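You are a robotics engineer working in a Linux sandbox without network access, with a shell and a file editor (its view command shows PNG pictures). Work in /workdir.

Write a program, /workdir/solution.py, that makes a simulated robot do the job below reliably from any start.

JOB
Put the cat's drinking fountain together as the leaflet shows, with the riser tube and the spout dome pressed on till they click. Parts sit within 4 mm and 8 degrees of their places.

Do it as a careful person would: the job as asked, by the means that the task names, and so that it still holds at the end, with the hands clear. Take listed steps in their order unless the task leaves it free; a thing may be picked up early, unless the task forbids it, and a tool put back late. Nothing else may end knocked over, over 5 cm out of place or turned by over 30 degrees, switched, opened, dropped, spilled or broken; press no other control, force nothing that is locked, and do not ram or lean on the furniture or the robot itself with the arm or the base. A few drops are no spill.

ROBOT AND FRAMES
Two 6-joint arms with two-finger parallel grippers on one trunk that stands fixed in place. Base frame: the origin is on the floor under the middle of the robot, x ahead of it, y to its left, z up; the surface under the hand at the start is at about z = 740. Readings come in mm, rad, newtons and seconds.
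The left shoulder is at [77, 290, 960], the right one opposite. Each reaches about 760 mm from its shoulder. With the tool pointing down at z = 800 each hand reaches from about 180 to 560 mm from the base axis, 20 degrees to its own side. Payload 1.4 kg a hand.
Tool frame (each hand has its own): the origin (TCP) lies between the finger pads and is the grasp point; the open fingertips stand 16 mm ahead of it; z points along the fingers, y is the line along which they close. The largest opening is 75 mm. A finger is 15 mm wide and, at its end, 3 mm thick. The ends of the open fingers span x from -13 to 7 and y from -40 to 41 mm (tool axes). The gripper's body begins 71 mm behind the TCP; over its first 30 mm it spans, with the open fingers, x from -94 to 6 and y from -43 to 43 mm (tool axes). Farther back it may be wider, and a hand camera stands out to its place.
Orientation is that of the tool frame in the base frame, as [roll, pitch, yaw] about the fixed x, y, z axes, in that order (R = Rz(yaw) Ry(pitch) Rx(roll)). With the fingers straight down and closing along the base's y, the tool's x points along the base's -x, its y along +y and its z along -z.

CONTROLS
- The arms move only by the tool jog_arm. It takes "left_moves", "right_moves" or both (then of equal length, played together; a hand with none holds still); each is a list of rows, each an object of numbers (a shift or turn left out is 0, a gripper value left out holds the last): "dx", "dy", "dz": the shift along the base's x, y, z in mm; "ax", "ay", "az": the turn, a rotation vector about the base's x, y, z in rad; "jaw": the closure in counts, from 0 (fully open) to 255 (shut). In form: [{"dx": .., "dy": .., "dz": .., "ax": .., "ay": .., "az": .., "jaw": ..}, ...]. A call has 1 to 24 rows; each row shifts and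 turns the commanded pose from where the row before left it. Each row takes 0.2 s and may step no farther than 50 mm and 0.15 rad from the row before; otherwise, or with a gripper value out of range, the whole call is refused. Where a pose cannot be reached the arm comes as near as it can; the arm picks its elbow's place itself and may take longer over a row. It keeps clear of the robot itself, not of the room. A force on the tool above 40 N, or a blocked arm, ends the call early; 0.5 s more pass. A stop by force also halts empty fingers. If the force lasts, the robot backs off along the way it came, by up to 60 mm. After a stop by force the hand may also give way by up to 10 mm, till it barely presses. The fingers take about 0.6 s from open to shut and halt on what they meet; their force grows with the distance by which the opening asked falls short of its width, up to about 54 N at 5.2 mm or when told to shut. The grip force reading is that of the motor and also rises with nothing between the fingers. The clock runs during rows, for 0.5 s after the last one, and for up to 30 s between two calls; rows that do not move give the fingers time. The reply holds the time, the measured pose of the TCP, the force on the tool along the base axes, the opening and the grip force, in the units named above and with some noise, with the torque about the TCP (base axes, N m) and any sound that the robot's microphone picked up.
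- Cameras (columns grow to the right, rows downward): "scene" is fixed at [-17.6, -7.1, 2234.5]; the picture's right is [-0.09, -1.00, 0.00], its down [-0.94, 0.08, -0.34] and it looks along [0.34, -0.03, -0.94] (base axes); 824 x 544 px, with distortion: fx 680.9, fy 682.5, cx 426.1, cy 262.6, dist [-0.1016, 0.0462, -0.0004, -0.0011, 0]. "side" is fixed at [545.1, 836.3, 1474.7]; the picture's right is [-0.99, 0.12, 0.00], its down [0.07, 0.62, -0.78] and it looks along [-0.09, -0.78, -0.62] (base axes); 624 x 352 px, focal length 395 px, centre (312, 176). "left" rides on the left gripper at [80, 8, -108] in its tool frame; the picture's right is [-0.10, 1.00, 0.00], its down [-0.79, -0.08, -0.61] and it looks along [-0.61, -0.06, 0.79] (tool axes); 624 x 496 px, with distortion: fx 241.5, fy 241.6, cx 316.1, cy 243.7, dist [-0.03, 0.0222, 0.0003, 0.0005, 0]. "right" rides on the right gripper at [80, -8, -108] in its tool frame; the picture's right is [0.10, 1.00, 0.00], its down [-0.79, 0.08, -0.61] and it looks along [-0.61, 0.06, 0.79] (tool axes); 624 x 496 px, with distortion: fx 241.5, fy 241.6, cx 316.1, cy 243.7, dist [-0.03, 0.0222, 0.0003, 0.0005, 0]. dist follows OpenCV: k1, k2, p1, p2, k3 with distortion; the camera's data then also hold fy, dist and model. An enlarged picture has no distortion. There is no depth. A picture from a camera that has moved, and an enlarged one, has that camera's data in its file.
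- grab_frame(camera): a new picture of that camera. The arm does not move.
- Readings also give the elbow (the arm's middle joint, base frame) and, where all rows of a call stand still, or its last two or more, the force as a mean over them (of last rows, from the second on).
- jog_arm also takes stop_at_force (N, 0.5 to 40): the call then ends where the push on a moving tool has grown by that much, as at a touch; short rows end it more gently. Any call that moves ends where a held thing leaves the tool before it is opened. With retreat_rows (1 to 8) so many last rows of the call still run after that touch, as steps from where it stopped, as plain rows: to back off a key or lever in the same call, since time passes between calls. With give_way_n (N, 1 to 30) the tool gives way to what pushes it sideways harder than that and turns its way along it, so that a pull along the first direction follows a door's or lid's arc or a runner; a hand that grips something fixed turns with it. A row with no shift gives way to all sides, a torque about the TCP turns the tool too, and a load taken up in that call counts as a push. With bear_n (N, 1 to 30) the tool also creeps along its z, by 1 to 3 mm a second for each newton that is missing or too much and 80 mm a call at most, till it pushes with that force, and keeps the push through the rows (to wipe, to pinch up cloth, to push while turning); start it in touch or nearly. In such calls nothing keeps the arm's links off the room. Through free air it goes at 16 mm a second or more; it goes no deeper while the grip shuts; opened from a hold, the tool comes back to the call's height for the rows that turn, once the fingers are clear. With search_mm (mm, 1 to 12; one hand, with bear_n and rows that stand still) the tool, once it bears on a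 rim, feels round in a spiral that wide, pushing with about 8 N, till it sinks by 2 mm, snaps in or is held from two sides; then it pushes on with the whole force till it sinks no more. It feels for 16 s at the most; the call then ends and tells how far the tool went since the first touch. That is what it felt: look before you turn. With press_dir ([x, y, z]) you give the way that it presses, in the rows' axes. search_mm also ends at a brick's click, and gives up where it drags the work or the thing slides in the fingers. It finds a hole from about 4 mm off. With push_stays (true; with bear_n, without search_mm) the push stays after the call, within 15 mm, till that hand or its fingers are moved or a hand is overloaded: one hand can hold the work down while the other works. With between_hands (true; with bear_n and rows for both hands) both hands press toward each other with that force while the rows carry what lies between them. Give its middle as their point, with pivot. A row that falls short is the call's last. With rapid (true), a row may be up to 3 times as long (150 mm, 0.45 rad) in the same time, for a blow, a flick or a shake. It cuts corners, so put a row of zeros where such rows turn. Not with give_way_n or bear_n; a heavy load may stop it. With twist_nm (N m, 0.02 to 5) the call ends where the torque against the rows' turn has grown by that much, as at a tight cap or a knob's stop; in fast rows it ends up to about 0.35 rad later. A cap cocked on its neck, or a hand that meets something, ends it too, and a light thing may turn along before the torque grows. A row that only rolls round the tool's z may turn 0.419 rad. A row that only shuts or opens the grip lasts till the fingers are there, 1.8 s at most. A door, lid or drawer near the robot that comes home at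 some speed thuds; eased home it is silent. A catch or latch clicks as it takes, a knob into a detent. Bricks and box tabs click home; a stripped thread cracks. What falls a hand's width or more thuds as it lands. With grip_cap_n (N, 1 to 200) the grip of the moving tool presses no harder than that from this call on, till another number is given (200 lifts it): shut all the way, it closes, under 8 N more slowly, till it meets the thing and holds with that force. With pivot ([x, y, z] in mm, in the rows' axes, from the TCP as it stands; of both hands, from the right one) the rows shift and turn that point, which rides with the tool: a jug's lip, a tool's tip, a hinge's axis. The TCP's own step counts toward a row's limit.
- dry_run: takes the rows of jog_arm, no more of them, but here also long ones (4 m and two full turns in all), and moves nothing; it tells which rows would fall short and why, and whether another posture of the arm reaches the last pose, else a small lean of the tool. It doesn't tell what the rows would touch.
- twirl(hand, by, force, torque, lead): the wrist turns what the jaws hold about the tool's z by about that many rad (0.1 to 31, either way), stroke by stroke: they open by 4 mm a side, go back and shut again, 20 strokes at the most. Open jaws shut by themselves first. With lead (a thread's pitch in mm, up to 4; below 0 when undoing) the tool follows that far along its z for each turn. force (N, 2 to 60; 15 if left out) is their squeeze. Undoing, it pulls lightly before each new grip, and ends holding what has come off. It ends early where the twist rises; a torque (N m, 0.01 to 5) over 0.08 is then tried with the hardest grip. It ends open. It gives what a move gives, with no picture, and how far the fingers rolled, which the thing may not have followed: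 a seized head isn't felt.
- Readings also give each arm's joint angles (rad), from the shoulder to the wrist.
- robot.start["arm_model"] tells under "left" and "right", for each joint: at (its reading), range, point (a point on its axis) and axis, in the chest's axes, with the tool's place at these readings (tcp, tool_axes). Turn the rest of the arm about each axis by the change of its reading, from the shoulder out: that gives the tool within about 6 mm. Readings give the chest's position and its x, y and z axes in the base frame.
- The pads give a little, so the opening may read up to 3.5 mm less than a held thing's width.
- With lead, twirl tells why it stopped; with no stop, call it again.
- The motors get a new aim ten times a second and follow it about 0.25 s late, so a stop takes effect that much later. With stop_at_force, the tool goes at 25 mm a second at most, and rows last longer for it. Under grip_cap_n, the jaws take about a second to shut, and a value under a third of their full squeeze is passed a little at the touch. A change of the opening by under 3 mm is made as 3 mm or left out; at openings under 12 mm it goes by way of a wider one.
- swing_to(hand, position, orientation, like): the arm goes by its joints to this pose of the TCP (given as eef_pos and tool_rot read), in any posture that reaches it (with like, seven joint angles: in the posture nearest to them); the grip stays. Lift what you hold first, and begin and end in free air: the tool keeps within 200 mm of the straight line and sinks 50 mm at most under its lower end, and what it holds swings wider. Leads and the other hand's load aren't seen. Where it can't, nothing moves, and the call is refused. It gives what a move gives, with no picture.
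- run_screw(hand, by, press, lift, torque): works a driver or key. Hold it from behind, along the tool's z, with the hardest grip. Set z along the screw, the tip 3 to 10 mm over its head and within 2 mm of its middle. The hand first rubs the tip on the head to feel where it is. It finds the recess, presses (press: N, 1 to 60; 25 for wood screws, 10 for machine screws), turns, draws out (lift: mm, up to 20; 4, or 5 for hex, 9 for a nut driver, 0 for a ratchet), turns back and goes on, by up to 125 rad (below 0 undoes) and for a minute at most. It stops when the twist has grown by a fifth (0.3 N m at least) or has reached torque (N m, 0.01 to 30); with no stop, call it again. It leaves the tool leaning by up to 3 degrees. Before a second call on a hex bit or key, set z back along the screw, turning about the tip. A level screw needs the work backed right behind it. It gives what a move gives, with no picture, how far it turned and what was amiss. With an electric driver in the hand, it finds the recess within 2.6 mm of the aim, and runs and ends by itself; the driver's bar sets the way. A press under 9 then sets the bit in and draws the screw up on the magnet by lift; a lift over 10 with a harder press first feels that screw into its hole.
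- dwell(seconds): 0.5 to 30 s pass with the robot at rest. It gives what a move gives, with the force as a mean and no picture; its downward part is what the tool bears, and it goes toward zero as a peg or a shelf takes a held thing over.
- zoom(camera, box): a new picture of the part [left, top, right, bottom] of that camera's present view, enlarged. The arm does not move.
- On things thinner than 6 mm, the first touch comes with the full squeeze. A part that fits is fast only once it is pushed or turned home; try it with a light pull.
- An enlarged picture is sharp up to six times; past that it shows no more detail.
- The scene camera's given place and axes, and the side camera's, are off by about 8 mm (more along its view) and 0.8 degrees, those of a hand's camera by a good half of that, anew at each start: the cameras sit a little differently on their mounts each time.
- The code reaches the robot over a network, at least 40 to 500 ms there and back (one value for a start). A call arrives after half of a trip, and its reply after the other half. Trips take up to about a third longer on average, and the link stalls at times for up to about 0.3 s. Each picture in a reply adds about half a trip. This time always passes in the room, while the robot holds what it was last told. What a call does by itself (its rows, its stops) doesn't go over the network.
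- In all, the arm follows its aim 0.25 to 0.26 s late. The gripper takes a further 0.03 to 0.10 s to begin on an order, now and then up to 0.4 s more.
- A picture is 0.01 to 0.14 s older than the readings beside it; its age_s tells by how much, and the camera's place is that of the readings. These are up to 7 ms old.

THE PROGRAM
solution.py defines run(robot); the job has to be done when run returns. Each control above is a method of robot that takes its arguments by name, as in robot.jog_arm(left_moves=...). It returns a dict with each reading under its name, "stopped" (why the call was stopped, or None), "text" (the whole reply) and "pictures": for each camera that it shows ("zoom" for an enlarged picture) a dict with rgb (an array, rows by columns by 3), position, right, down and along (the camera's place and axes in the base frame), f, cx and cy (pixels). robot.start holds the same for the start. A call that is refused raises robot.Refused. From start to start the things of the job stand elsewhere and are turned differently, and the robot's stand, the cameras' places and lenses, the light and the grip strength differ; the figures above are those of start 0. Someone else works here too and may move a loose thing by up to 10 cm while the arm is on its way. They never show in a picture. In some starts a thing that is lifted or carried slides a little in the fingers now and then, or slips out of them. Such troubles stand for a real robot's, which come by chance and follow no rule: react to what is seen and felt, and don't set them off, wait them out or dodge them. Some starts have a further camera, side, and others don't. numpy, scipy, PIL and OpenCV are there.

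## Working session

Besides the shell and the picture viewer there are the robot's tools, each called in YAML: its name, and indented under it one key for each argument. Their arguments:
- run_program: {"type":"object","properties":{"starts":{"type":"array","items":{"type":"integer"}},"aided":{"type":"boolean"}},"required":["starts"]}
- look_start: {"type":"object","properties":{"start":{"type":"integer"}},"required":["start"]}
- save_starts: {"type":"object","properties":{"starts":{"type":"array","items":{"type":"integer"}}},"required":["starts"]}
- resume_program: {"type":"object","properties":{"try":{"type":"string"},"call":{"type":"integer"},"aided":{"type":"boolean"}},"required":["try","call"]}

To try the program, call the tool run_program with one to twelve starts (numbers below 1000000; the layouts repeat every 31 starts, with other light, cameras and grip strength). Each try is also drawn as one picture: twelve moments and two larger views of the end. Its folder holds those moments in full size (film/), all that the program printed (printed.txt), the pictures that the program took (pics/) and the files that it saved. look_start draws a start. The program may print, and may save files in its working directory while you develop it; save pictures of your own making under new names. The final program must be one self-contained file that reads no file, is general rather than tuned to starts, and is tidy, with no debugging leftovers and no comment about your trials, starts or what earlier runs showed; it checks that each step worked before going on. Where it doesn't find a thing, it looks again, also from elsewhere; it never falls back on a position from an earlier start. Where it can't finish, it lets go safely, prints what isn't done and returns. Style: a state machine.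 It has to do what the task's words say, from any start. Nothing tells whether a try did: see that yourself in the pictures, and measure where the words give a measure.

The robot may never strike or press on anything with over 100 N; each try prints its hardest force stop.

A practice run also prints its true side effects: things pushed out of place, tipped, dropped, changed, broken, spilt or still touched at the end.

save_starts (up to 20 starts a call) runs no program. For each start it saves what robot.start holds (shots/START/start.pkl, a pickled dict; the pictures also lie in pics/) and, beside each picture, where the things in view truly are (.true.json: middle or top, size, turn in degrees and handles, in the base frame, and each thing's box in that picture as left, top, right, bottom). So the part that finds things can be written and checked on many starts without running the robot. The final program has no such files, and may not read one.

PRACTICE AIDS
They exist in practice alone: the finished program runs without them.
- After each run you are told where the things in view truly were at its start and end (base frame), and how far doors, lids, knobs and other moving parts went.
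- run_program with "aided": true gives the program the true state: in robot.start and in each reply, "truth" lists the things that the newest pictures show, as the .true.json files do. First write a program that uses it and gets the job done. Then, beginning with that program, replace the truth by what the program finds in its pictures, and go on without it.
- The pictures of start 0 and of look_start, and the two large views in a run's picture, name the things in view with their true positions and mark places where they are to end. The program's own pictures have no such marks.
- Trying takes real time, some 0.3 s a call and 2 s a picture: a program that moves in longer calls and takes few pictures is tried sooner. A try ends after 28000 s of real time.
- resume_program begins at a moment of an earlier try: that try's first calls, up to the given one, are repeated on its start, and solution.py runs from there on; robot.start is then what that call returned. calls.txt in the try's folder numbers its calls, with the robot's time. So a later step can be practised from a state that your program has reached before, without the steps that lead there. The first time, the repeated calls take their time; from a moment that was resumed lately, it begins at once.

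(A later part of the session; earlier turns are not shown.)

run_program:
  starts: [18,12]
  aided: true

```text
start 18: the program ran to its end; ended at 183 s after 168 calls; force stops 0; side effects: none; picture: runs/010_start18/film.png
truly, at the start (base frame, mm): fountain tank middle [418.0, 46.0, 782.0], turned -6.0 degrees; fountain pump middle [263.0, 89.0, 763.0], turned 64.0 degrees; foam block middle [401.0, 217.0, 755.0], turned -34.0 degrees; pump cover middle [507.0, 228.0, 760.0], turned -149.0 degrees; filter deck middle [420.0, 402.0, 752.0], turned -125.0 degrees; carbon filter middle [256.0, 244.0, 749.0], turned -164.0 degrees; drinking plate middle [450.0, -341.0, 754.0], turned -62.0 degrees; riser tube middle [256.0, -257.0, 790.0], turned -114.0 degrees; spout dome middle [414.0, -118.0, 757.0], turned 105.0 degrees; drying stand middle [240.0, -294.0, 753.0], turned -114.0 degrees
truly, at the end (base frame, mm): fountain tank middle [418.0, 46.0, 782.0], turned -6.0 degrees; fountain pump middle [263.0, 89.0, 763.0], turned 64.0 degrees; foam block middle [401.0, 217.0, 755.0], turned -34.0 degrees; pump cover middle [507.0, 228.0, 760.0], turned -149.0 degrees; filter deck middle [420.0, 402.0, 752.0], turned -125.0 degrees; carbon filter middle [256.0, 244.0, 749.0], turned -164.0 degrees; drinking plate middle [450.0, -341.0, 754.0], turned -62.0 degrees; riser tube middle [256.0, -257.0, 790.0], turned -114.0 degrees; spout dome middle [414.0, -118.0, 757.0], turned 105.0 degrees; drying stand middle [240.0, -294.0, 753.0], turned -114.0 degrees
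/-0.1/0.4 0.9/-0.3/0.2 2.3/1.1/0.6 -> [ 1.51 -0.25  0.64] [-0.18 -0.35 -0.03] sag [-1.19 -7.12  5.25 -1.19 -1.   -0.2 ]
   down 0.3/0.9 0.6/-0.7 0.1/-3.0 1.9/-2.6 0.5/2.3 0.3/-0.3 0.7/-2.4 0.4/0.3
left 1.5/-1.7/0.4 1.2/0.1/0.6 1.5/0.2/0.2 0.5/-0.2/0.3 0.9/-0.5/0.4 -> [0.69 0.34 0.04] [0.07 0.08 0.16] sag [-1.76 -4.28  5.25 -0.38  2.06  0.92]
   down 1.1/0.5 1.2/-0.6 1.0/-1.3 1.2/-0.9 1.1/0.8 1.6/-0.4 1.7/-1.2 1.2/0.3
left 0.5/-0.4/0.5 4.0/0.4/0.8 2.3/1.5/0.5 0.6/0.7/0.2 0.5/0.7/0.2 -> [ 0.1  -0.5   0.59] [-0.03 -0.1  -0.03] sag [-3.29 -0.03 -1.13  3.1  -1.83 -4.02]
   down 0.5/-1.1 0.7/-2.9 1.1/2.0 2.1/0.3 0.2/-0.9 0.8/-2.9 1.1/1.3 1.5/0.1
left 2.4/2.9/0.6 1.5/-0.7/0.3 2.1/0.1/0.4 1.9/0.2/0.3 1.7/-0.3/0.3 -> [-0.1   1.44 -0.54] [0.04 0.19 0.33] sag [-3.97 -2.35 -3.88  2.15 -1.31 -3.19]
   down 0.9/-2.3 0.3/-1.6 0.1/-1.5 0.5/0.5 0.2/-1.0 0.5/-0.1 0.5/-0.5 1.4/2.1
left 0.8/-0.2/0.2 2.2/0.2/0.2 0.4/-0.5/0.2 0.8/0.5/0.1 1.9/-2.4/0.4 -> [ 0.22 -0.6  -1.86] [-0.1  -0.04 -0.03] sag [-3.72 -0.49 -6.4   4.2  -2.98 -2.97]
   down 1.2/-0.5 0.3/-1.1 1.1/-2.0 1.5/1.9 1.0/-1.6 1.9/-2.1 1.5/1.3 1.3/-0.4
right 1.4/1.4/0.1 1.1/1.3/0.4 0.6/1.3/0.3 0.8/0.4/0.5 0.4/0.0/0.2 -> [ 0.23 -1.31 -1.67] [-0.05  0.2  -0.22] sag [ 0.63 -3.82  2.    1.47  0.83  1.62]
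   down 0.7/-1.9 1.5/-0.4 0.5/0.6 0.7/-0.3 0.9/1.4 1.1/-0.1 1.3/-1.1 0.8/-0.9
right 1.5/1.4/0.5 1.6/0.8/0.3 0.5/0.4/0.2 0.7/0.4/0.2 1.7/-0.6/0.4 -> [-0.82  2.04  0.9 ] [ 0.19  0.08 -0.03] sag [ 0.63 -6.69  3.07 -1.28  2.39  1.39]
   down 0.9/-1.0 1.3/-0.7 0.6/-1.2 0.8/-2.0 1.2/-0.3 1.6/0.9 0.3/-0.4 0.1/-1.0
right 1.3/-0.0/0.3 1.7/-0.2/0.3 2.4/0.2/0.3 1.4/-0.2/0.2 1.1/0.1/0.2 -> [ 0.27  0.31 -0.11] [0.04 0.23 0.01] sag [ 2.24 -5.68  1.6   1.66  1.9   0.76]
   down 2.2/-1.6 0.2/0.9 0.2/-1.5 1.1/-1.2 1.9/0.9 1.8/-0.7 0.5/-0.2 1.0/-1.5
right 1.3/0.7/0.3 1.8/-1.1/0.4 1.3/-0.7/0.2 0.2/-0.4/0.1 0.2/-0.4/0.1 -> [-0.18  0.02 -0.36] [-0.09  0.05  0.05] sag [ 2.24 -3.96 -2.61  4.08  0.16  3.33]
   down 0.6/-1.4 0.5/-1.7 1.3/-0.5 0.9/0.6 0.9/0.6 1.0/-0.6 1.5/-1.4 1.3/-0.3
right 1.8/-1.1/0.2 2.5/0.3/0.3 0.8/-0.0/0.2 1.5/0.0/0.3 1.7/0.4/0.3 -> [0.49 0.3  0.78] [-0.03 -0.17  0.07] sag [ 0.05 -3.22 -0.88  1.34  0.16  2.69]
   down 1.0/-1.0 1.2/-2.2 1.7/0.7 0.5/-1.0 0.6/-1.0 0.8/0.2 1.1/-0.1 0.8/-0.1
right 1.8/2.7/0.3 2.0/2.0/0.3 1.4/1.4/0.3 0.7/0.6/0.1 1.6/-0.6/0.4 -> [0.77 0.4  0.44] [ 0.15  0.05 -0.02] sag [ 2.01 -3.22 -0.88  4.61  1.09  5.28]
   down 1.5/-1.1 0.6/-0.5 1.9/-1.7 0.6/0.5 1.4/0.5 1.5/-1.4 0.9/-0.8 1.3/-0.8
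157.379896402359

start 12: the program ran to its end; ended at 168 s after 164 calls; force stops 0; side effects: none; picture: runs/010_start12/film.png
truly, at the start (base frame, mm): fountain tank middle [489.0, 59.0, 782.0], turned -153.0 degrees; fountain pump middle [304.0, 81.0, 763.0], turned -69.0 degrees; foam block middle [400.0, 209.0, 755.0], turned -39.0 degrees; pump cover middle [515.0, 266.0, 760.0], turned -136.0 degrees; filter deck middle [498.0, 476.0, 752.0], turned 165.0 degrees; carbon filter middle [307.0, 432.0, 749.0], turned 52.0 degrees; drinking plate middle [540.0, -260.0, 754.0], turned -166.0 degrees; riser tube middle [382.0, -118.0, 790.0], turned -93.0 degrees; spout dome middle [354.0, -307.0, 757.0], turned -105.0 degrees; drying stand middle [380.0, -158.0, 753.0], turned -93.0 degrees
truly, at the end (base frame, mm): fountain tank middle [489.0, 59.0, 782.0], turned -153.0 degrees; fountain pump middle [304.0, 81.0, 763.0], turned -69.0 degrees; foam block middle [400.0, 209.0, 755.0], turned -39.0 degrees; pump cover middle [515.0, 266.0, 760.0], turned -136.0 degrees; filter deck middle [498.0, 476.0, 752.0], turned 165.0 degrees; carbon filter middle [307.0, 432.0, 749.0], turned 52.0 degrees; drinking plate middle [540.0, -260.0, 754.0], turned -166.0 degrees; riser tube middle [382.0, -118.0, 790.0], turned -93.0 degrees; spout dome middle [354.0, -307.0, 757.0], turned -105.0 degrees; drying stand middle [380.0, -158.0, 753.0], turned -93.0 degrees
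0.1/0.2 -> [-0.11  0.24  0.08] [-0.03  0.17 -0.05] sag [ 0.24 -2.8   4.26 -1.62  0.32 -1.49]
   down 0.5/-2.2 1.0/-2.9 0.6/2.0 1.9/-0.1 0.8/-1.5 0.8/0.1 1.1/0.6 0.4/0.3
left 2.6/1.1/0.7 2.7/-1.7/0.4 2.0/-1.1/0.4 0.7/-0.3/0.4 0.4/-0.2/0.2 -> [-0.36  0.27 -0.24] [-0.07 -0.08 -0.2 ] sag [ 2.46 -9.41 11.91 -8.28 -2.93 -2.25]
   down 0.4/-0.7 1.2/-0.6 0.5/-0.5 0.7/-1.1 0.2/0.3 0.5/-0.8 1.5/1.4 0.6/-1.8
left 1.0/-0.6/0.4 0.3/-0.0/0.1 0.3/-0.0/0.1 0.3/-0.0/0.1 0.3/-0.0/0.1 -> [ 0.1   0.26 -0.01] [-0.08  0.07 -0.07] sag [ 2.16 -9.16 12.87 -8.17 -0.53  0.47]
   down 1.2/-0.2 0.8/-1.2 0.1/0.3 0.4/-0.9 0.7/-0.8 1.5/-1.6 1.6/2.6 1.5/2.3
left 1.3/1.5/0.3 1.3/1.2/0.4 2.6/-2.2/0.6 0.8/-0.8/0.4 0.9/-0.9/0.2 -> [ 2.02 -1.57  0.24] [-0.26 -0.38  0.01] sag [  4.4  -12.64  15.05  -6.68   3.31   2.65]
   down 2.8/-0.7 2.8/-2.1 0.6/0.2 1.6/0.7 0.4/-1.2 0.8/-1.9 0.3/1.8 1.9/0.2
left 1.4/0.5/0.3 1.3/0.1/0.1 1.4/-0.2/0.2 0.5/0.1/0.3 1.2/0.0/0.3 -> [-1.19 -0.19 -0.31] [0.25 0.31 0.03] sag [  2.43 -14.51  16.9   -9.75   2.86   2.23]
   down 1.3/-1.2 0.2/-2.1 0.3/-1.1 0.7/0.2 0.9/0.1 1.0/0.6 2.6/-1.2 0.5/-0.7
right 1.4/2.0/0.2 2.5/1.1/0.6 0.4/-1.0/0.3 0.5/-0.4/0.2 1.9/0.6/0.4 -> [ 0.53  0.35 -0.26] [ 0.06 -0.03  0.13] sag [-1.55 -0.79 -3.74  2.61  0.23 -1.42]
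   down 0.1/-2.1 1.3/-2.5 0.6/-0.5 0.6/0.1 1.2/-0.2 0.4/-0.7 0.6/0.7 1.1/-0.2
right 0.6/0.5/0.4 0.5/-0.1/0.3 1.6/0.3/0.4 0.7/-0.1/0.2 0.8/0.0/0.3 -> [-0.17 -0.1   0.23] [ 0.11 -0.16  0.06] sag [-1.55 -3.19 -1.4  -0.63 -2.53 -2.66]
   down 0.9/-1.6 1.5/-2.5 1.0/-0.2 1.3/0.7 0.4/0.2 1.1/-1.9 0.3/0.4 0.6/-1.0
right 1.7/-1.2/0.4 0.3/0.8/0.1 0.3/0.8/0.1 0.3/0.8/0.1 0.3/0.8/0.1 -> [0.17 0.25 0.81] [0.09 0.05 0.03] sag [-1.37 -2.62  0.62 -0.63 -0.95 -0.47]
   down 1.1/-0.9 1.2/-0.5 1.0/-0.8 1.5/-0.5 1.4/-0.3 1.0/0.3 0.4/-0.6 0.7/-0.8
right 4.0/1.6/0.6 1.9/-0.1/0.4 1.4/-0.1/0.3 0.5/0.8/0.3 1.0/0.0/0.3 -> [-1.18 -0.28 -0.36] [-0.09  0.05  0.05] sag [-1.37  0.79 -7.95 -0.14  3.5  -0.02]
   down 2.5/-2.3 1.4/-0.7 0.2/-0.9 0.8/0.4 1.3/-0.3 2.0/-1.3 0.7/0.7 1.7/-0.2
right 3.1/-0.1/0.2 0.4/-0.8/0.3 1.6/0.3/0.5 1.4/-0.1/0.2 0.3/-0.1/0.1 -> [ 0.23 -0.18 -0.14] [ 0.03 -0.06 -0.09] sag [-2.18 -3.69 -1.54  0.21  3.5  -0.88]
   down 1.5/-1.0 1.0/-1.5 0.8/-0.7 0.9/0.8 0.6/1.1 0.6/-1.1 2.2/-0.6 1.5/-0.4
right 1.5/1.3/0.5 0.9/-0.1/0.4 1.9/-0.0/0.3 0.4/-0.0/0.2 0.9/-0.0/0.2 -> [ 0.54  0.13 -0.15] [ 0.18 -0.07  0.08] sag [-0.09 -5.42 -1.54  0.13  2.83 -3.48]
   down 1.6/-1.9 1.8/-2.0 0.5/-0.6 0.2/-1.0 1.5/0.9 1.4/-1.0 1.3/0.8 0.6/0.9
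148.62485003471375
```

```bash
cd /workdir; ls; ls dev; wc -l dev/*.py; cat dev/p1_geom.py dev/p2_shape.py
```

```text
dev
pics
runs
shots
solution.py
start0
__pycache__
bundle.py
dbg.py
drv.py
fing.py
fing2.py
h.py
k0.py
kin.py
lay.py
mont.py
p1_geom.py
p2_shape.py
p3_parts.py
p4_fit.py
p5_arm.py
plot.py
   61 dev/bundle.py
   25 dev/dbg.py
   35 dev/drv.py
   21 dev/fing.py
   44 dev/fing2.py
    3 dev/h.py
   18 dev/k0.py
   26 dev/kin.py
   11 dev/lay.py
   16 dev/mont.py
   71 dev/p1_geom.py
  140 dev/p2_shape.py
   81 dev/p3_parts.py
  221 dev/p4_fit.py
  183 dev/p5_arm.py
   13 dev/plot.py
  969 total
import cv2
import numpy as np
from scipy.spatial.transform import Rotation

# ---------------------------------------------------------------- poses (4 x 4 matrices, mm)


def turn(axis, angle):
    """The pose that turns by angle (rad) about the axis 'x', 'y' or 'z'."""
    pose = np.eye(4)
    i, j = {'x': (1, 2), 'y': (2, 0), 'z': (0, 1)}[axis]
    pose[i, i] = pose[j, j] = np.cos(angle)
    pose[j, i] = np.sin(angle)
    pose[i, j] = -np.sin(angle)
    return pose


def shift(x=0.0, y=0.0, z=0.0):
    pose = np.eye(4)
    pose[:3, 3] = x, y, z
    return pose


def flat(x, y, z, yaw):
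    return shift(x, y, z) @ turn('z', yaw)


def inv(pose):
    out = np.eye(4)
    out[:3, :3] = pose[:3, :3].T
    out[:3, 3] = -pose[:3, :3].T @ pose[:3, 3]
    return out


def apply(pose, points):
    return np.asarray(points, float) @ pose[:3, :3].T + pose[:3, 3]


def nudge(pose, step):
    """Shifts a pose by step[:3] and turns it about its own origin by step[3:], in outer axes."""
    out = pose.copy()
    out[:3, :3] = cv2.Rodrigues(np.asarray(step[3:], float))[0] @ pose[:3, :3]
    out[:3, 3] += step[:3]
    return out


def between(start, end):
    """The step that nudges start to end."""
    spin = Rotation.from_matrix(end[:3, :3] @ start[:3, :3].T).as_rotvec()
    return np.r_[end[:3, 3] - start[:3, 3], spin]


def yaw_of(pose):
    return np.arctan2(pose[1, 0] - pose[0, 1], pose[0, 0] + pose[1, 1])


def lean_of(pose):
    return np.arccos(np.clip(pose[2, 2], -1, 1))


def wrap(angle, period=2 * np.pi):
    return (angle + period / 2) % period - period / 2


def norm(vectors, axis=-1):
    return np.linalg.norm(vectors, axis=axis)


rad = np.radians
deg = np.degrees

# ---------------------------------------------------------------- shapes


def loft(rings, at=(0, 0), arc=3, caps=(True, True)):
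    """Triangles through rounded rectangles (half x, half y, corner radius, z), given from the
    bottom round the outside to the top; caps says which ends are closed."""
    loops = []
    for half_x, half_y, radius, z in rings:
        loop = []
        for k, (sx, sy) in enumerate(((1, 1), (-1, 1), (-1, -1), (1, -1))):
            for a in (k + np.linspace(0, 1, arc)) * np.pi / 2:
                loop.append((at[0] + sx * (half_x - radius) + radius * np.cos(a),
                             at[1] + sy * (half_y - radius) + radius * np.sin(a), z))
        loops.append(np.array(loop))
    if caps[0]:
        loops.insert(0, np.tile([*at, rings[0][3]], (4 * arc, 1)))
    if caps[1]:
        loops.append(np.tile([*at, rings[-1][3]], (4 * arc, 1)))
    return skin(loops)


def skin(loops):
    faces = []
    for low, high in zip(loops, loops[1:]):
        low_next, high_next = np.roll(low, -1, 0), np.roll(high, -1, 0)
        faces += [np.stack([low, low_next, high_next], 1), np.stack([low, high_next, high], 1)]
    faces = np.concatenate(faces)
    return faces[norm(np.cross(faces[:, 1] - faces[:, 0], faces[:, 2] - faces[:, 0])) > 1e-6]


def ridge(half_x, half_y, low, high, at=(0, 0)):
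    return loft([(half_x, half_y, 0, low), (half_x, half_y, 0, high)], at, 1, (False, True))


def soft_block(half_x, half_y, high, radius):
    rings = []
    for a in rad([-90, -45, -0.01, 0.01, 45, 90]):
        inset = radius * (1 - np.cos(a))
        z = (high - radius if a > 0 else radius) + radius * np.sin(a)
        rings.append((half_x - inset, half_y - inset, radius - inset, z))
    return loft(rings)


def lathe(profile, at=(0, 0), caps=(False, False), arc=7):
    return loft([(r, r, r, z) for r, z in profile], at, arc, caps)


def ring_mark(radius, z, at=(0, 0)):
    """A dark disc on a top face."""
    a = np.linspace(0, 2 * np.pi, 24, endpoint=False)
    return np.c_[at[0] + radius * np.cos(a), at[1] + radius * np.sin(a), np.full(24, z)], -1


def box_mark(half_x, half_y, z, at=(0, 0)):
    """A dark rectangle on a top face."""
    signs = np.array([(1, 1), (-1, 1), (-1, -1), (1, -1)])
    return np.c_[signs * (half_x, half_y) + at, np.full(4, z)], -1


def wall_mark(x, half_x, y, low, high, shade):
    """A light (shade 1) or dark (-1) rectangle on a wall that faces -y."""
    return np.array([(x - half_x, y, low), (x + half_x, y, low),
                     (x + half_x, y, high), (x - half_x, y, high)], float), shade


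class Shape:
    """A rigid body: its triangles, and points along every line that may show as an edge.
    tint is the mix of red, green and blue in which it stands out from its background."""

    def __init__(self, solids, marks=(), tint=(0, 0, 1), step=3.0):
        self.faces = np.concatenate(solids)
        self.corners = np.unique(self.faces.reshape(-1, 3).round(2), axis=0)
        lines = []
        for solid in solids:
            normals = np.cross(solid[:, 1] - solid[:, 0], solid[:, 2] - solid[:, 0])
            normals /= norm(normals)[:, None]
            waiting = {}
            for face, normal in zip(solid.round(4) + 0.0, normals):
                for k in range(3):
                    a, b = face[k], face[k - 2]
                    other = waiting.pop((*b, *a), None)
                    if other is None:
                        waiting[(*a, *b)] = normal
                    elif other @ normal < 0.9995 and np.cross(normal, other) @ (b - a) > 0:
                        sharp = other @ normal < 0.77 and abs(normal[2] - other[2]) > 0.3
                        lines.append((a, b, normal, other, sharp * np.sign(normal[2] - other[2])))
        for mark, shade in marks:
            normal = np.cross(mark[1] - mark[0], mark[2] - mark[1])
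            normal /= norm(normal)
            lines += [(a, b, normal, normal, shade) for a, b in zip(mark, np.roll(mark, -1, 0))]
        rows = []
        for a, b, first, second, shade in lines:
            length = norm(b - a)
            count = max(1, int(round(length / step)))
            for k in range(count):
                rows.append(np.r_[a + (b - a) * (k + 0.5) / count, (b - a) / length, first, second,
                                  shade, length / count])
        rows = np.array(rows)
        self.points, self.along, self.first, self.second = np.split(rows[:, :12], 4, 1)
        self.shade, self.length = rows[:, 12], rows[:, 13]
        self.tint = np.tile(np.float32(tint), (len(rows), 1))

    @staticmethod
    def join(members):
        """One body made of several (shape, pose)."""
        whole = object.__new__(Shape)
        for key in ('faces', 'corners', 'points'):
            setattr(whole, key, np.concatenate([apply(pose, getattr(shape, key)) for shape, pose in members]))
        for key in ('along', 'first', 'second'):
            setattr(whole, key, np.concatenate([getattr(shape, key) @ pose[:3, :3].T for shape, pose in members]))
        for key in ('shade', 'length', 'tint'):
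            setattr(whole, key, np.concatenate([getattr(shape, key) for shape, _ in members]))
        return whole

    def edges_seen(self, eye):
        """Indices of the edge points that show from eye, which of them are outline, and on which
        side (1 left, -1 right) the body or its lighter face lies."""
        first = np.einsum('ij,ij->i', self.first, eye - self.points) > 0
        second = np.einsum('ij,ij->i', self.second, eye - self.points) > 0
        index = np.flatnonzero((first != second) | ((self.shade != 0) & first))
        index = index[~hidden(self.faces, eye, self.points[index], 0.25)]
        outline = first[index] != second[index]
        return index, outline, np.where(outline, np.where(first[index], 1, -1), self.shade[index])


def hidden(faces, eye, points, slack):
    """Which of the points lie more than slack behind one of the triangles, as seen from eye."""
    faces = faces - eye
    normals = np.cross(faces[:, 1] - faces[:, 0], faces[:, 2] - faces[:, 0])
    offsets = np.einsum('ij,ij->i', normals, faces[:, 0])
    front = offsets < 0
    faces, planes = faces[front], normals[front] / offsets[front, None]
    rays = points - eye
    rays = (rays * (1 - slack / norm(rays))[:, None]).astype(np.float32)
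    hit = rays @ planes.T.astype(np.float32) > 1
    for k in range(3):
        hit &= rays @ np.cross(faces[:, k], faces[:, k - 2]).T.astype(np.float32) <= 0
    return hit.any(1)
```

```bash
cd /workdir; cat dev/p3_parts.py dev/p4_fit.py
```

```text
# ---------------------------------------------------------------- the parts
# Each frame has its origin in the middle of the underside; +y points to the riser's side.

TABLE = 740.0
AXIS_Y = 36.0
GREY, DARK, BLUE = (0, 0, 1), (-0.7, -0.3, 0), (-0.7, 0, 0.7)


def tray(half_x, half_y, radius, low, high, wall, floor, closed=True):
    return loft([(half_x, half_y, radius, low), (half_x, half_y, radius, high),
                 (half_x - wall, half_y - wall, radius - wall, high),
                 (half_x - wall, half_y - wall, radius - wall, floor)], arc=5, caps=(closed, True))


def collar(radius, low, high):
    return lathe([(radius, low), (radius, high), (8.8, high), (8.8, low)], (0, AXIS_Y))


def make_shapes():
    tank = [tray(85, 75, 7, 0, 85, 2.4, 3)]
    tank += [ridge(1.3, 35, 3, 11.3, (s * 24.4, 14.75)) for s in (-1, 1)]
    tank += [ridge(24, 1.3, 3, 11.3, (0, y)) for y in (-18.85, 7.75, 48.35)]
    tank += [ridge(3.7, 2.7, 3, 52.5, (s * 79.3, t * 50.3)) for s in (-1, 1) for t in (-1, 1)]
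    deck = [tray(80.5, 70.5, 5, 0, 9, 3, 3), collar(14, 3, 24)]
    deck += [ridge(37.2, 1.3, 3, 8.3, (0, -28 + s * 25.2)) for s in (-1, 1)]
    deck += [ridge(1.3, 15.1, 3, 8.3, (s * 47.2, -28)) for s in (-1, 1)]
    dome = lathe([(12.3, 0), (12.3, 16), (25, 16.01), (25, 24.8), (16, 31.5), (6, 34)], caps=(True, True), arc=9)
    return {
        'tank': Shape(tank),
        'pump': Shape([soft_block(22, 18, 34, 1.7), lathe([(5, 34), (5, 43.6), (4, 46)], (0, 8), (False, True))],
                      [wall_mark(k * 5.05, 1.3, -18, 10, 27, 1) for k in range(-3, 4)], DARK, 2.0),
        'foam': Shape([soft_block(22, 11, 30, 1.5)], (), (0.3, 0.6, -0.7), 2.0),
        'cover': Shape([loft([(29, 38, 1.2, 0), (29, 38, 1.2, 40)])], [ring_mark(8.75, 40, (0, 21.25))],
                       (-0.7, 0.7, 0.2), 2.0),
        'riser': Shape([lathe([(5.3, 0), (8, 0), (8, 85), (5.3, 85), (5.3, 0.01)])], (), BLUE, 2.0),
        'deck': Shape(deck),
        'filter': Shape([soft_block(45, 23, 18, 1.0)],
                        [box_mark(12.5, 17.9, 18.5, (k * 28, 0)) for k in (-1, 0, 1)], GREY, 2.0),
        'plate': Shape([tray(85, 75, 8, 6, 16, 3, 9, False), collar(16, 9, 27)],
                       [box_mark(1.5, 15, 9.2, (k * 8.75, -40)) for k in range(-4, 5)]),
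        'dome': Shape([dome], [ring_mark(3.5, 34)], BLUE, 2.0),
        'stand': Shape([soft_block(65, 25, 8, 1.2), lathe([(7.6, 8), (7.6, 18)], (40, 0), (False, True))],
                       (), (-0.3, 0, 0.7)),
    }


SHAPES = make_shapes()

# The leaflet's steps, each with its part's place in the tank's frame.
PLACES = {'pump': shift(0, 28, 3), 'foam': shift(0, -5.5, 3), 'cover': shift(0, 14.75, 3),
          'riser': shift(0, AXIS_Y, 37), 'deck': shift(0, 0, 52.5), 'filter': shift(0, -28, 55.5),
          'plate': shift(0, 0, 79), 'dome': shift(0, AXIS_Y, 108)}

# ---------------------------------------------------------------- the hand
# Cross-sections of a finger in the tool's frame: z, x from, x to, y from, y to.
FINGER = np.array([(-62, -92, 7.7, 2.5, 24), (-54, -80, 7.7, 2.2, 22.6), (-40, -56, 7, 1.4, 17.8),
                   (-20, -37.2, 7.4, 1.1, 8.3), (0, -19.3, 5.2, 0, 5.4), (10, -11.2, 6, 0, 3.3),
                   (16, -5.6, 5, 0, 2.6)])
TIP = 16.0
WIDEST = 75.0


def finger_solids(opening, fat=0.0):
    solids = []
    for side in (1, -1):
        loops = []
        for z, x0, x1, y0, y1 in FINGER:
            x0, x1, y0, y1 = x0 - fat, x1 + fat, y0 + opening / 2 - fat, y1 + opening / 2 + fat
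            loop = np.array([(x1, y0, z), (x1, y1, z), (x0, y1 - 0.1 * (y1 - y0), z), (x0, y0, z)])
            loops.append(((loop + (0, 0, fat)) * (1, side, 1))[::side])
        solids.append(skin([np.tile(loops[0].mean(0), (4, 1)), *loops, np.tile(loops[-1].mean(0), (4, 1))]))
    return solids


HAND_BODY = loft([(53, 70, 0, -100), (53, 70, 0, -57)], (-43, 0), 1)


def hand_faces(opening):
    return np.concatenate([*finger_solids(opening, 0.9), HAND_BODY])


# ---------------------------------------------------------------- fitting shapes to pictures


class View:
    """A picture without distortion, and the pose of its camera."""

    def __init__(self, picture, pose=None):
        self.rgb = np.ascontiguousarray(picture['rgb'])
        self.focal = float(picture['f'])
        self.centre = np.array([picture['cx'], picture['cy']], float) - 0.5
        self.size = np.array(self.rgb.shape[1::-1])
        if picture.get('dist') is not None:
            lens = np.array([[self.focal, 0, self.centre[0]],
                             [0, picture.get('fy', self.focal), self.centre[1]], [0, 0, 1]])
            ideal = lens.copy()
            ideal[1, 1] = self.focal
            self.rgb = cv2.undistort(self.rgb, lens, np.array(picture['dist'], float), None, ideal)
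        self.pose = camera_pose(picture) if pose is None else pose
        self.levels = [cv2.GaussianBlur(self.rgb.astype(np.float32), (0, 0), 0.6)]
        self.maps = {}

    @property
    def eye(self):
        return self.pose[:3, 3]

    def level(self, k):
        while len(self.levels) <= k:
            self.levels.append(cv2.pyrDown(self.levels[-1]))
        return self.levels[k]

    def project(self, points):
        seen = apply(inv(self.pose), points)
        return seen[..., :2] / np.maximum(seen[..., 2:], 1.0) * self.focal + self.centre

    def on_level(self, pixels, z):
        """Where the rays through these pixels meet the level plane at height z."""
        pixels = np.asarray(pixels, float)
        rays = np.concatenate([(pixels - self.centre) / self.focal, np.ones_like(pixels[..., :1])], -1)
        rays = rays @ self.pose[:3, :3].T
        return self.eye + rays * (z - self.eye[2]) / np.minimum(rays[..., 2:], -1e-3)

    def contains(self, pixels, margin=3):
        return ((pixels > margin) & (pixels < self.size - 1 - margin)).all(-1)

    def sample(self, pixels, level=0):
        pixels = (pixels / 2 ** level).astype(np.float32)
        return cv2.remap(self.level(level), pixels[..., 0], pixels[..., 1], cv2.INTER_LINEAR,
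                         borderMode=cv2.BORDER_REPLICATE)


def camera_pose(picture):
    pose = shift(*picture['position'])
    axes = np.array([picture['right'], picture['down'], picture['along']], float).T
    pose[:3, :3] = Rotation.from_matrix(axes).as_matrix()
    return pose


class Edges:
    """The edge points of a shape that show in a view, with the triangles of screen in the way."""

    def __init__(self, view, shape, pose, screen=None, most=700):
        index, outline, side = shape.edges_seen(apply(inv(pose), view.eye))
        world = apply(pose, shape.points[index])
        keep = view.contains(view.project(world))
        if screen is not None:
            keep[keep] = ~hidden(screen, view.eye, world[keep], 0.6)
        self.share = shape.length[index[keep]].sum() / max(shape.length[index].sum(), 1e-6)
        keep = np.flatnonzero(keep)
        if len(keep) > most:
            keep = keep[np.linspace(0, len(keep) - 1, most).astype(int)]
        self.view, self.index, self.outline = view, index[keep], outline[keep]
        self.points = shape.points[self.index]
        self.along = shape.along[self.index] * -side[keep, None]
        self.tint = np.where(self.outline[:, None], shape.tint[self.index], np.float32(1 / 3))
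        self.weight = np.minimum(shape.length[self.index] / 2.5, 1)

    def place(self, pose):
        """Pixels of the points, and the unit normals of their edges, toward the lighter side."""
        pixels = self.view.project(apply(pose, self.points))
        ahead = self.view.project(apply(pose, self.points + 0.1 * self.along)) - pixels
        ahead /= np.maximum(norm(ahead), 1e-9)[:, None]
        return pixels, np.c_[-ahead[:, 1], ahead[:, 0]]

    def contrast(self, pixels, normals, level, reach):
        """The colour step across each edge, at offsets of -reach to reach pixels of that level."""
        across = np.arange(-reach - 1, reach + 2)[None, :, None] * normals[:, None] * 2 ** level
        along = np.c_[normals[:, 1], -normals[:, 0]][:, None] * 1.5 * 2 ** level
        line = sum(self.view.sample(pixels[:, None] + across + k * along, level) for k in (-1, 0, 1))
        change = line[:, 2:] - line[:, :-2]
        expected = np.einsum('ijk,ik->ij', change, self.tint)
        return np.maximum(expected, 0.2 * norm(change)) / (line.mean((1, 2))[:, None] + 90)

    def slopes(self, pose, normals):
        """How far each edge moves along its normal (pixels) with a nudge of the pose."""
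        world = apply(pose, self.points)
        seen = apply(inv(self.view.pose), world)
        grad = np.c_[normals, -np.einsum('ij,ij->i', normals, seen[:, :2]) / seen[:, 2]]
        grad = (grad * (self.view.focal / seen[:, 2:])) @ self.view.pose[:3, :3].T
        return np.c_[grad, np.cross(world - pose[:3, 3], grad)]

    def nearest(self, pose, level, width):
        """For each point: its edge's normal, the offset (pixels) to the picture's edges nearby,
        and how much that offset can be trusted."""
        pixels, normals = self.place(pose)
        reach = int(np.ceil(2.5 * width)) + 1
        step = self.contrast(pixels, normals, level, reach)
        before, here, after = step[:, :-2], step[:, 1:-1], step[:, 2:]
        peak = (here >= before) & (here > after)
        offset = np.arange(1 - reach, reach) + 0.5 * (before - after) / np.minimum(before + after - 2 * here, -1e-6)
        pull = peak * salience(here) * np.exp(-0.5 * (np.clip(offset, -99, 99) / width) ** 2)
        total = pull.sum(1)
        mean = (pull * offset * peak).sum(1) / np.maximum(total, 1e-9)
        return normals, mean * 2 ** level, total / (total + 0.25) * self.weight

    def match(self, pose, level=0):
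        """The share of the edges that the picture shows right where they should be."""
        if len(self.index) < 8:
            return 0.0
        step = self.contrast(*self.place(pose), level, 4)
        near = step[:, 3:6].max(1)
        crest = near >= np.maximum(step[:, 2], step[:, 6])
        return float(np.average(salience(near) * crest, weights=self.weight))


def salience(step):
    return step ** 2 / (step ** 2 + 0.1 ** 2)


class Fit:
    """A fitted pose, how well it matches, how much of the shape showed, and its information matrix."""

    def __init__(self, pose, match=0.0, share=0.0, info=np.zeros((6, 6))):
        self.pose, self.match, self.share, self.info = pose, match, share, info


def spread(mm, degrees):
    """A covariance of a pose from standard deviations, one or three for shift and for turn."""
    return np.diag(np.r_[np.broadcast_to(mm, 3), np.broadcast_to(rad(degrees), 3)] ** 2)


def refine(view, shape, pose, cov, screen=None, prior=None, coarse=2):
    """Moves pose until the shape's edges lie on the picture's, held to the prior by cov."""
    prior = pose if prior is None else prior
    stiff = np.linalg.inv(cov)
    seen_from = None
    for level, width in [(k, 1.6) for k in range(coarse, -1, -1)] + [(0, 0.9)]:
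        eye = apply(inv(pose), view.eye)
        if seen_from is None or norm(eye - seen_from) > 0.01 * norm(eye):
            edges, seen_from = Edges(view, shape, pose, screen, 600), eye
        if len(edges.index) < 8:
            return Fit(pose)
        for _ in range(6):
            normals, offset, trust = edges.nearest(pose, level, width)
            slopes = edges.slopes(pose, normals)
            trust = trust / (2.0 * width * 2 ** level) ** 2
            info = slopes.T @ (slopes * trust[:, None])
            step = np.linalg.solve(info + stiff, slopes.T @ (trust * offset) - stiff @ between(prior, pose))
            pose = nudge(pose, 1.3 * step)
            if np.abs(slopes @ step).max() < 0.1 * 2 ** level:
                break
    return Fit(pose, edges.match(pose), edges.share, info)


def slide(view, shape, pose, reach, screen=None, count=1):
    """The best poses (score, pose) found by sliding the shape across the picture by up to reach mm."""
    edges = Edges(view, shape, pose, screen, 250)
    if len(edges.index) < 8:
        return []
    scale = view.focal / apply(inv(view.pose) @ pose, edges.points.mean(0))[2]
    pixels, normals = edges.place(pose)
    size = np.ptp(pixels, axis=0).max()
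    level = int(np.clip(np.ceil(np.log2(max(min(reach * scale / 25, size / 40), size / 150))), 0, 4))
    span = int(np.clip(reach * scale / 2 ** level, 2, MAP_BORDER - 2))
    bins = np.round(np.arctan2(normals[:, 1], normals[:, 0]) / np.pi * 8).astype(int) % 16
    cells = np.round(pixels / 2 ** level).astype(int) + MAP_BORDER
    score = np.zeros((2 * span + 1, 2 * span + 1), np.float32)
    for (u, v), k, tint, weight in zip(cells, bins, edges.tint.tolist(), edges.weight):
        score += weight * edge_maps(view, level, tuple(tint))[k, v - span:v + span + 1, u - span:u + span + 1]
    score /= edges.weight.sum()
    crests = np.argwhere(score >= cv2.dilate(score, np.ones((5, 5))))
    crests = crests[np.argsort(-score[tuple(crests.T)])[:count]]
    moves = (crests[:, ::-1] - span) * 2 ** level / scale @ view.pose[:3, :2].T
    return [(float(score[v, u]), shift(*move) @ pose) for (v, u), move in zip(crests, moves)]


def locate(view, shape, prior, cov, screen=None):
    """The best fit of a shape that is expected at prior, give or take cov."""
    stiff = np.linalg.inv(cov)
    reach = 3 * np.sqrt(np.linalg.eigvalsh(cov[:3, :3])[-1])
    fits = [refine(view, shape, prior, cov, screen, prior, coarse) for coarse in (1, 2)]
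    if reach > 4:
        found = slide(view, shape, prior, reach, screen, 3)
        fits += [refine(view, shape, pose, cov, screen, prior) for score, pose in found
                 if score > 0.75 * found[0][0]]

    def merit(fit):
        off = between(prior, fit.pose)
        return fit.match - 0.002 * (off @ stiff @ off)

    return max(fits, key=merit)


MAP_BORDER = 80


def edge_maps(view, level, tint):
    """For sixteen directions, how clearly the picture rises in that tint at or beside each pixel."""
    if (level, tint) not in view.maps:
        image = view.level(level)
        mixed = image @ np.float32(tint)
        gx, gy = cv2.Sobel(mixed, -1, 1, 0, scale=0.25), cv2.Sobel(mixed, -1, 0, 1, scale=0.25)
        steep = np.hypot(gx, gy) + 1e-6
        clear = salience(0.7 * steep / (cv2.blur(image.mean(2), (5, 5)) + 30))
        maps = []
        for a in np.arange(16) * np.pi / 8:
            lined = np.maximum((np.float32(np.cos(a)) * gx + np.float32(np.sin(a)) * gy) / steep, 0) ** 8
            maps.append(np.pad(cv2.GaussianBlur(clear * lined, (0, 0), 0.7), MAP_BORDER))
        view.maps[level, tint] = np.array(maps)
    return view.maps[level, tint]
```

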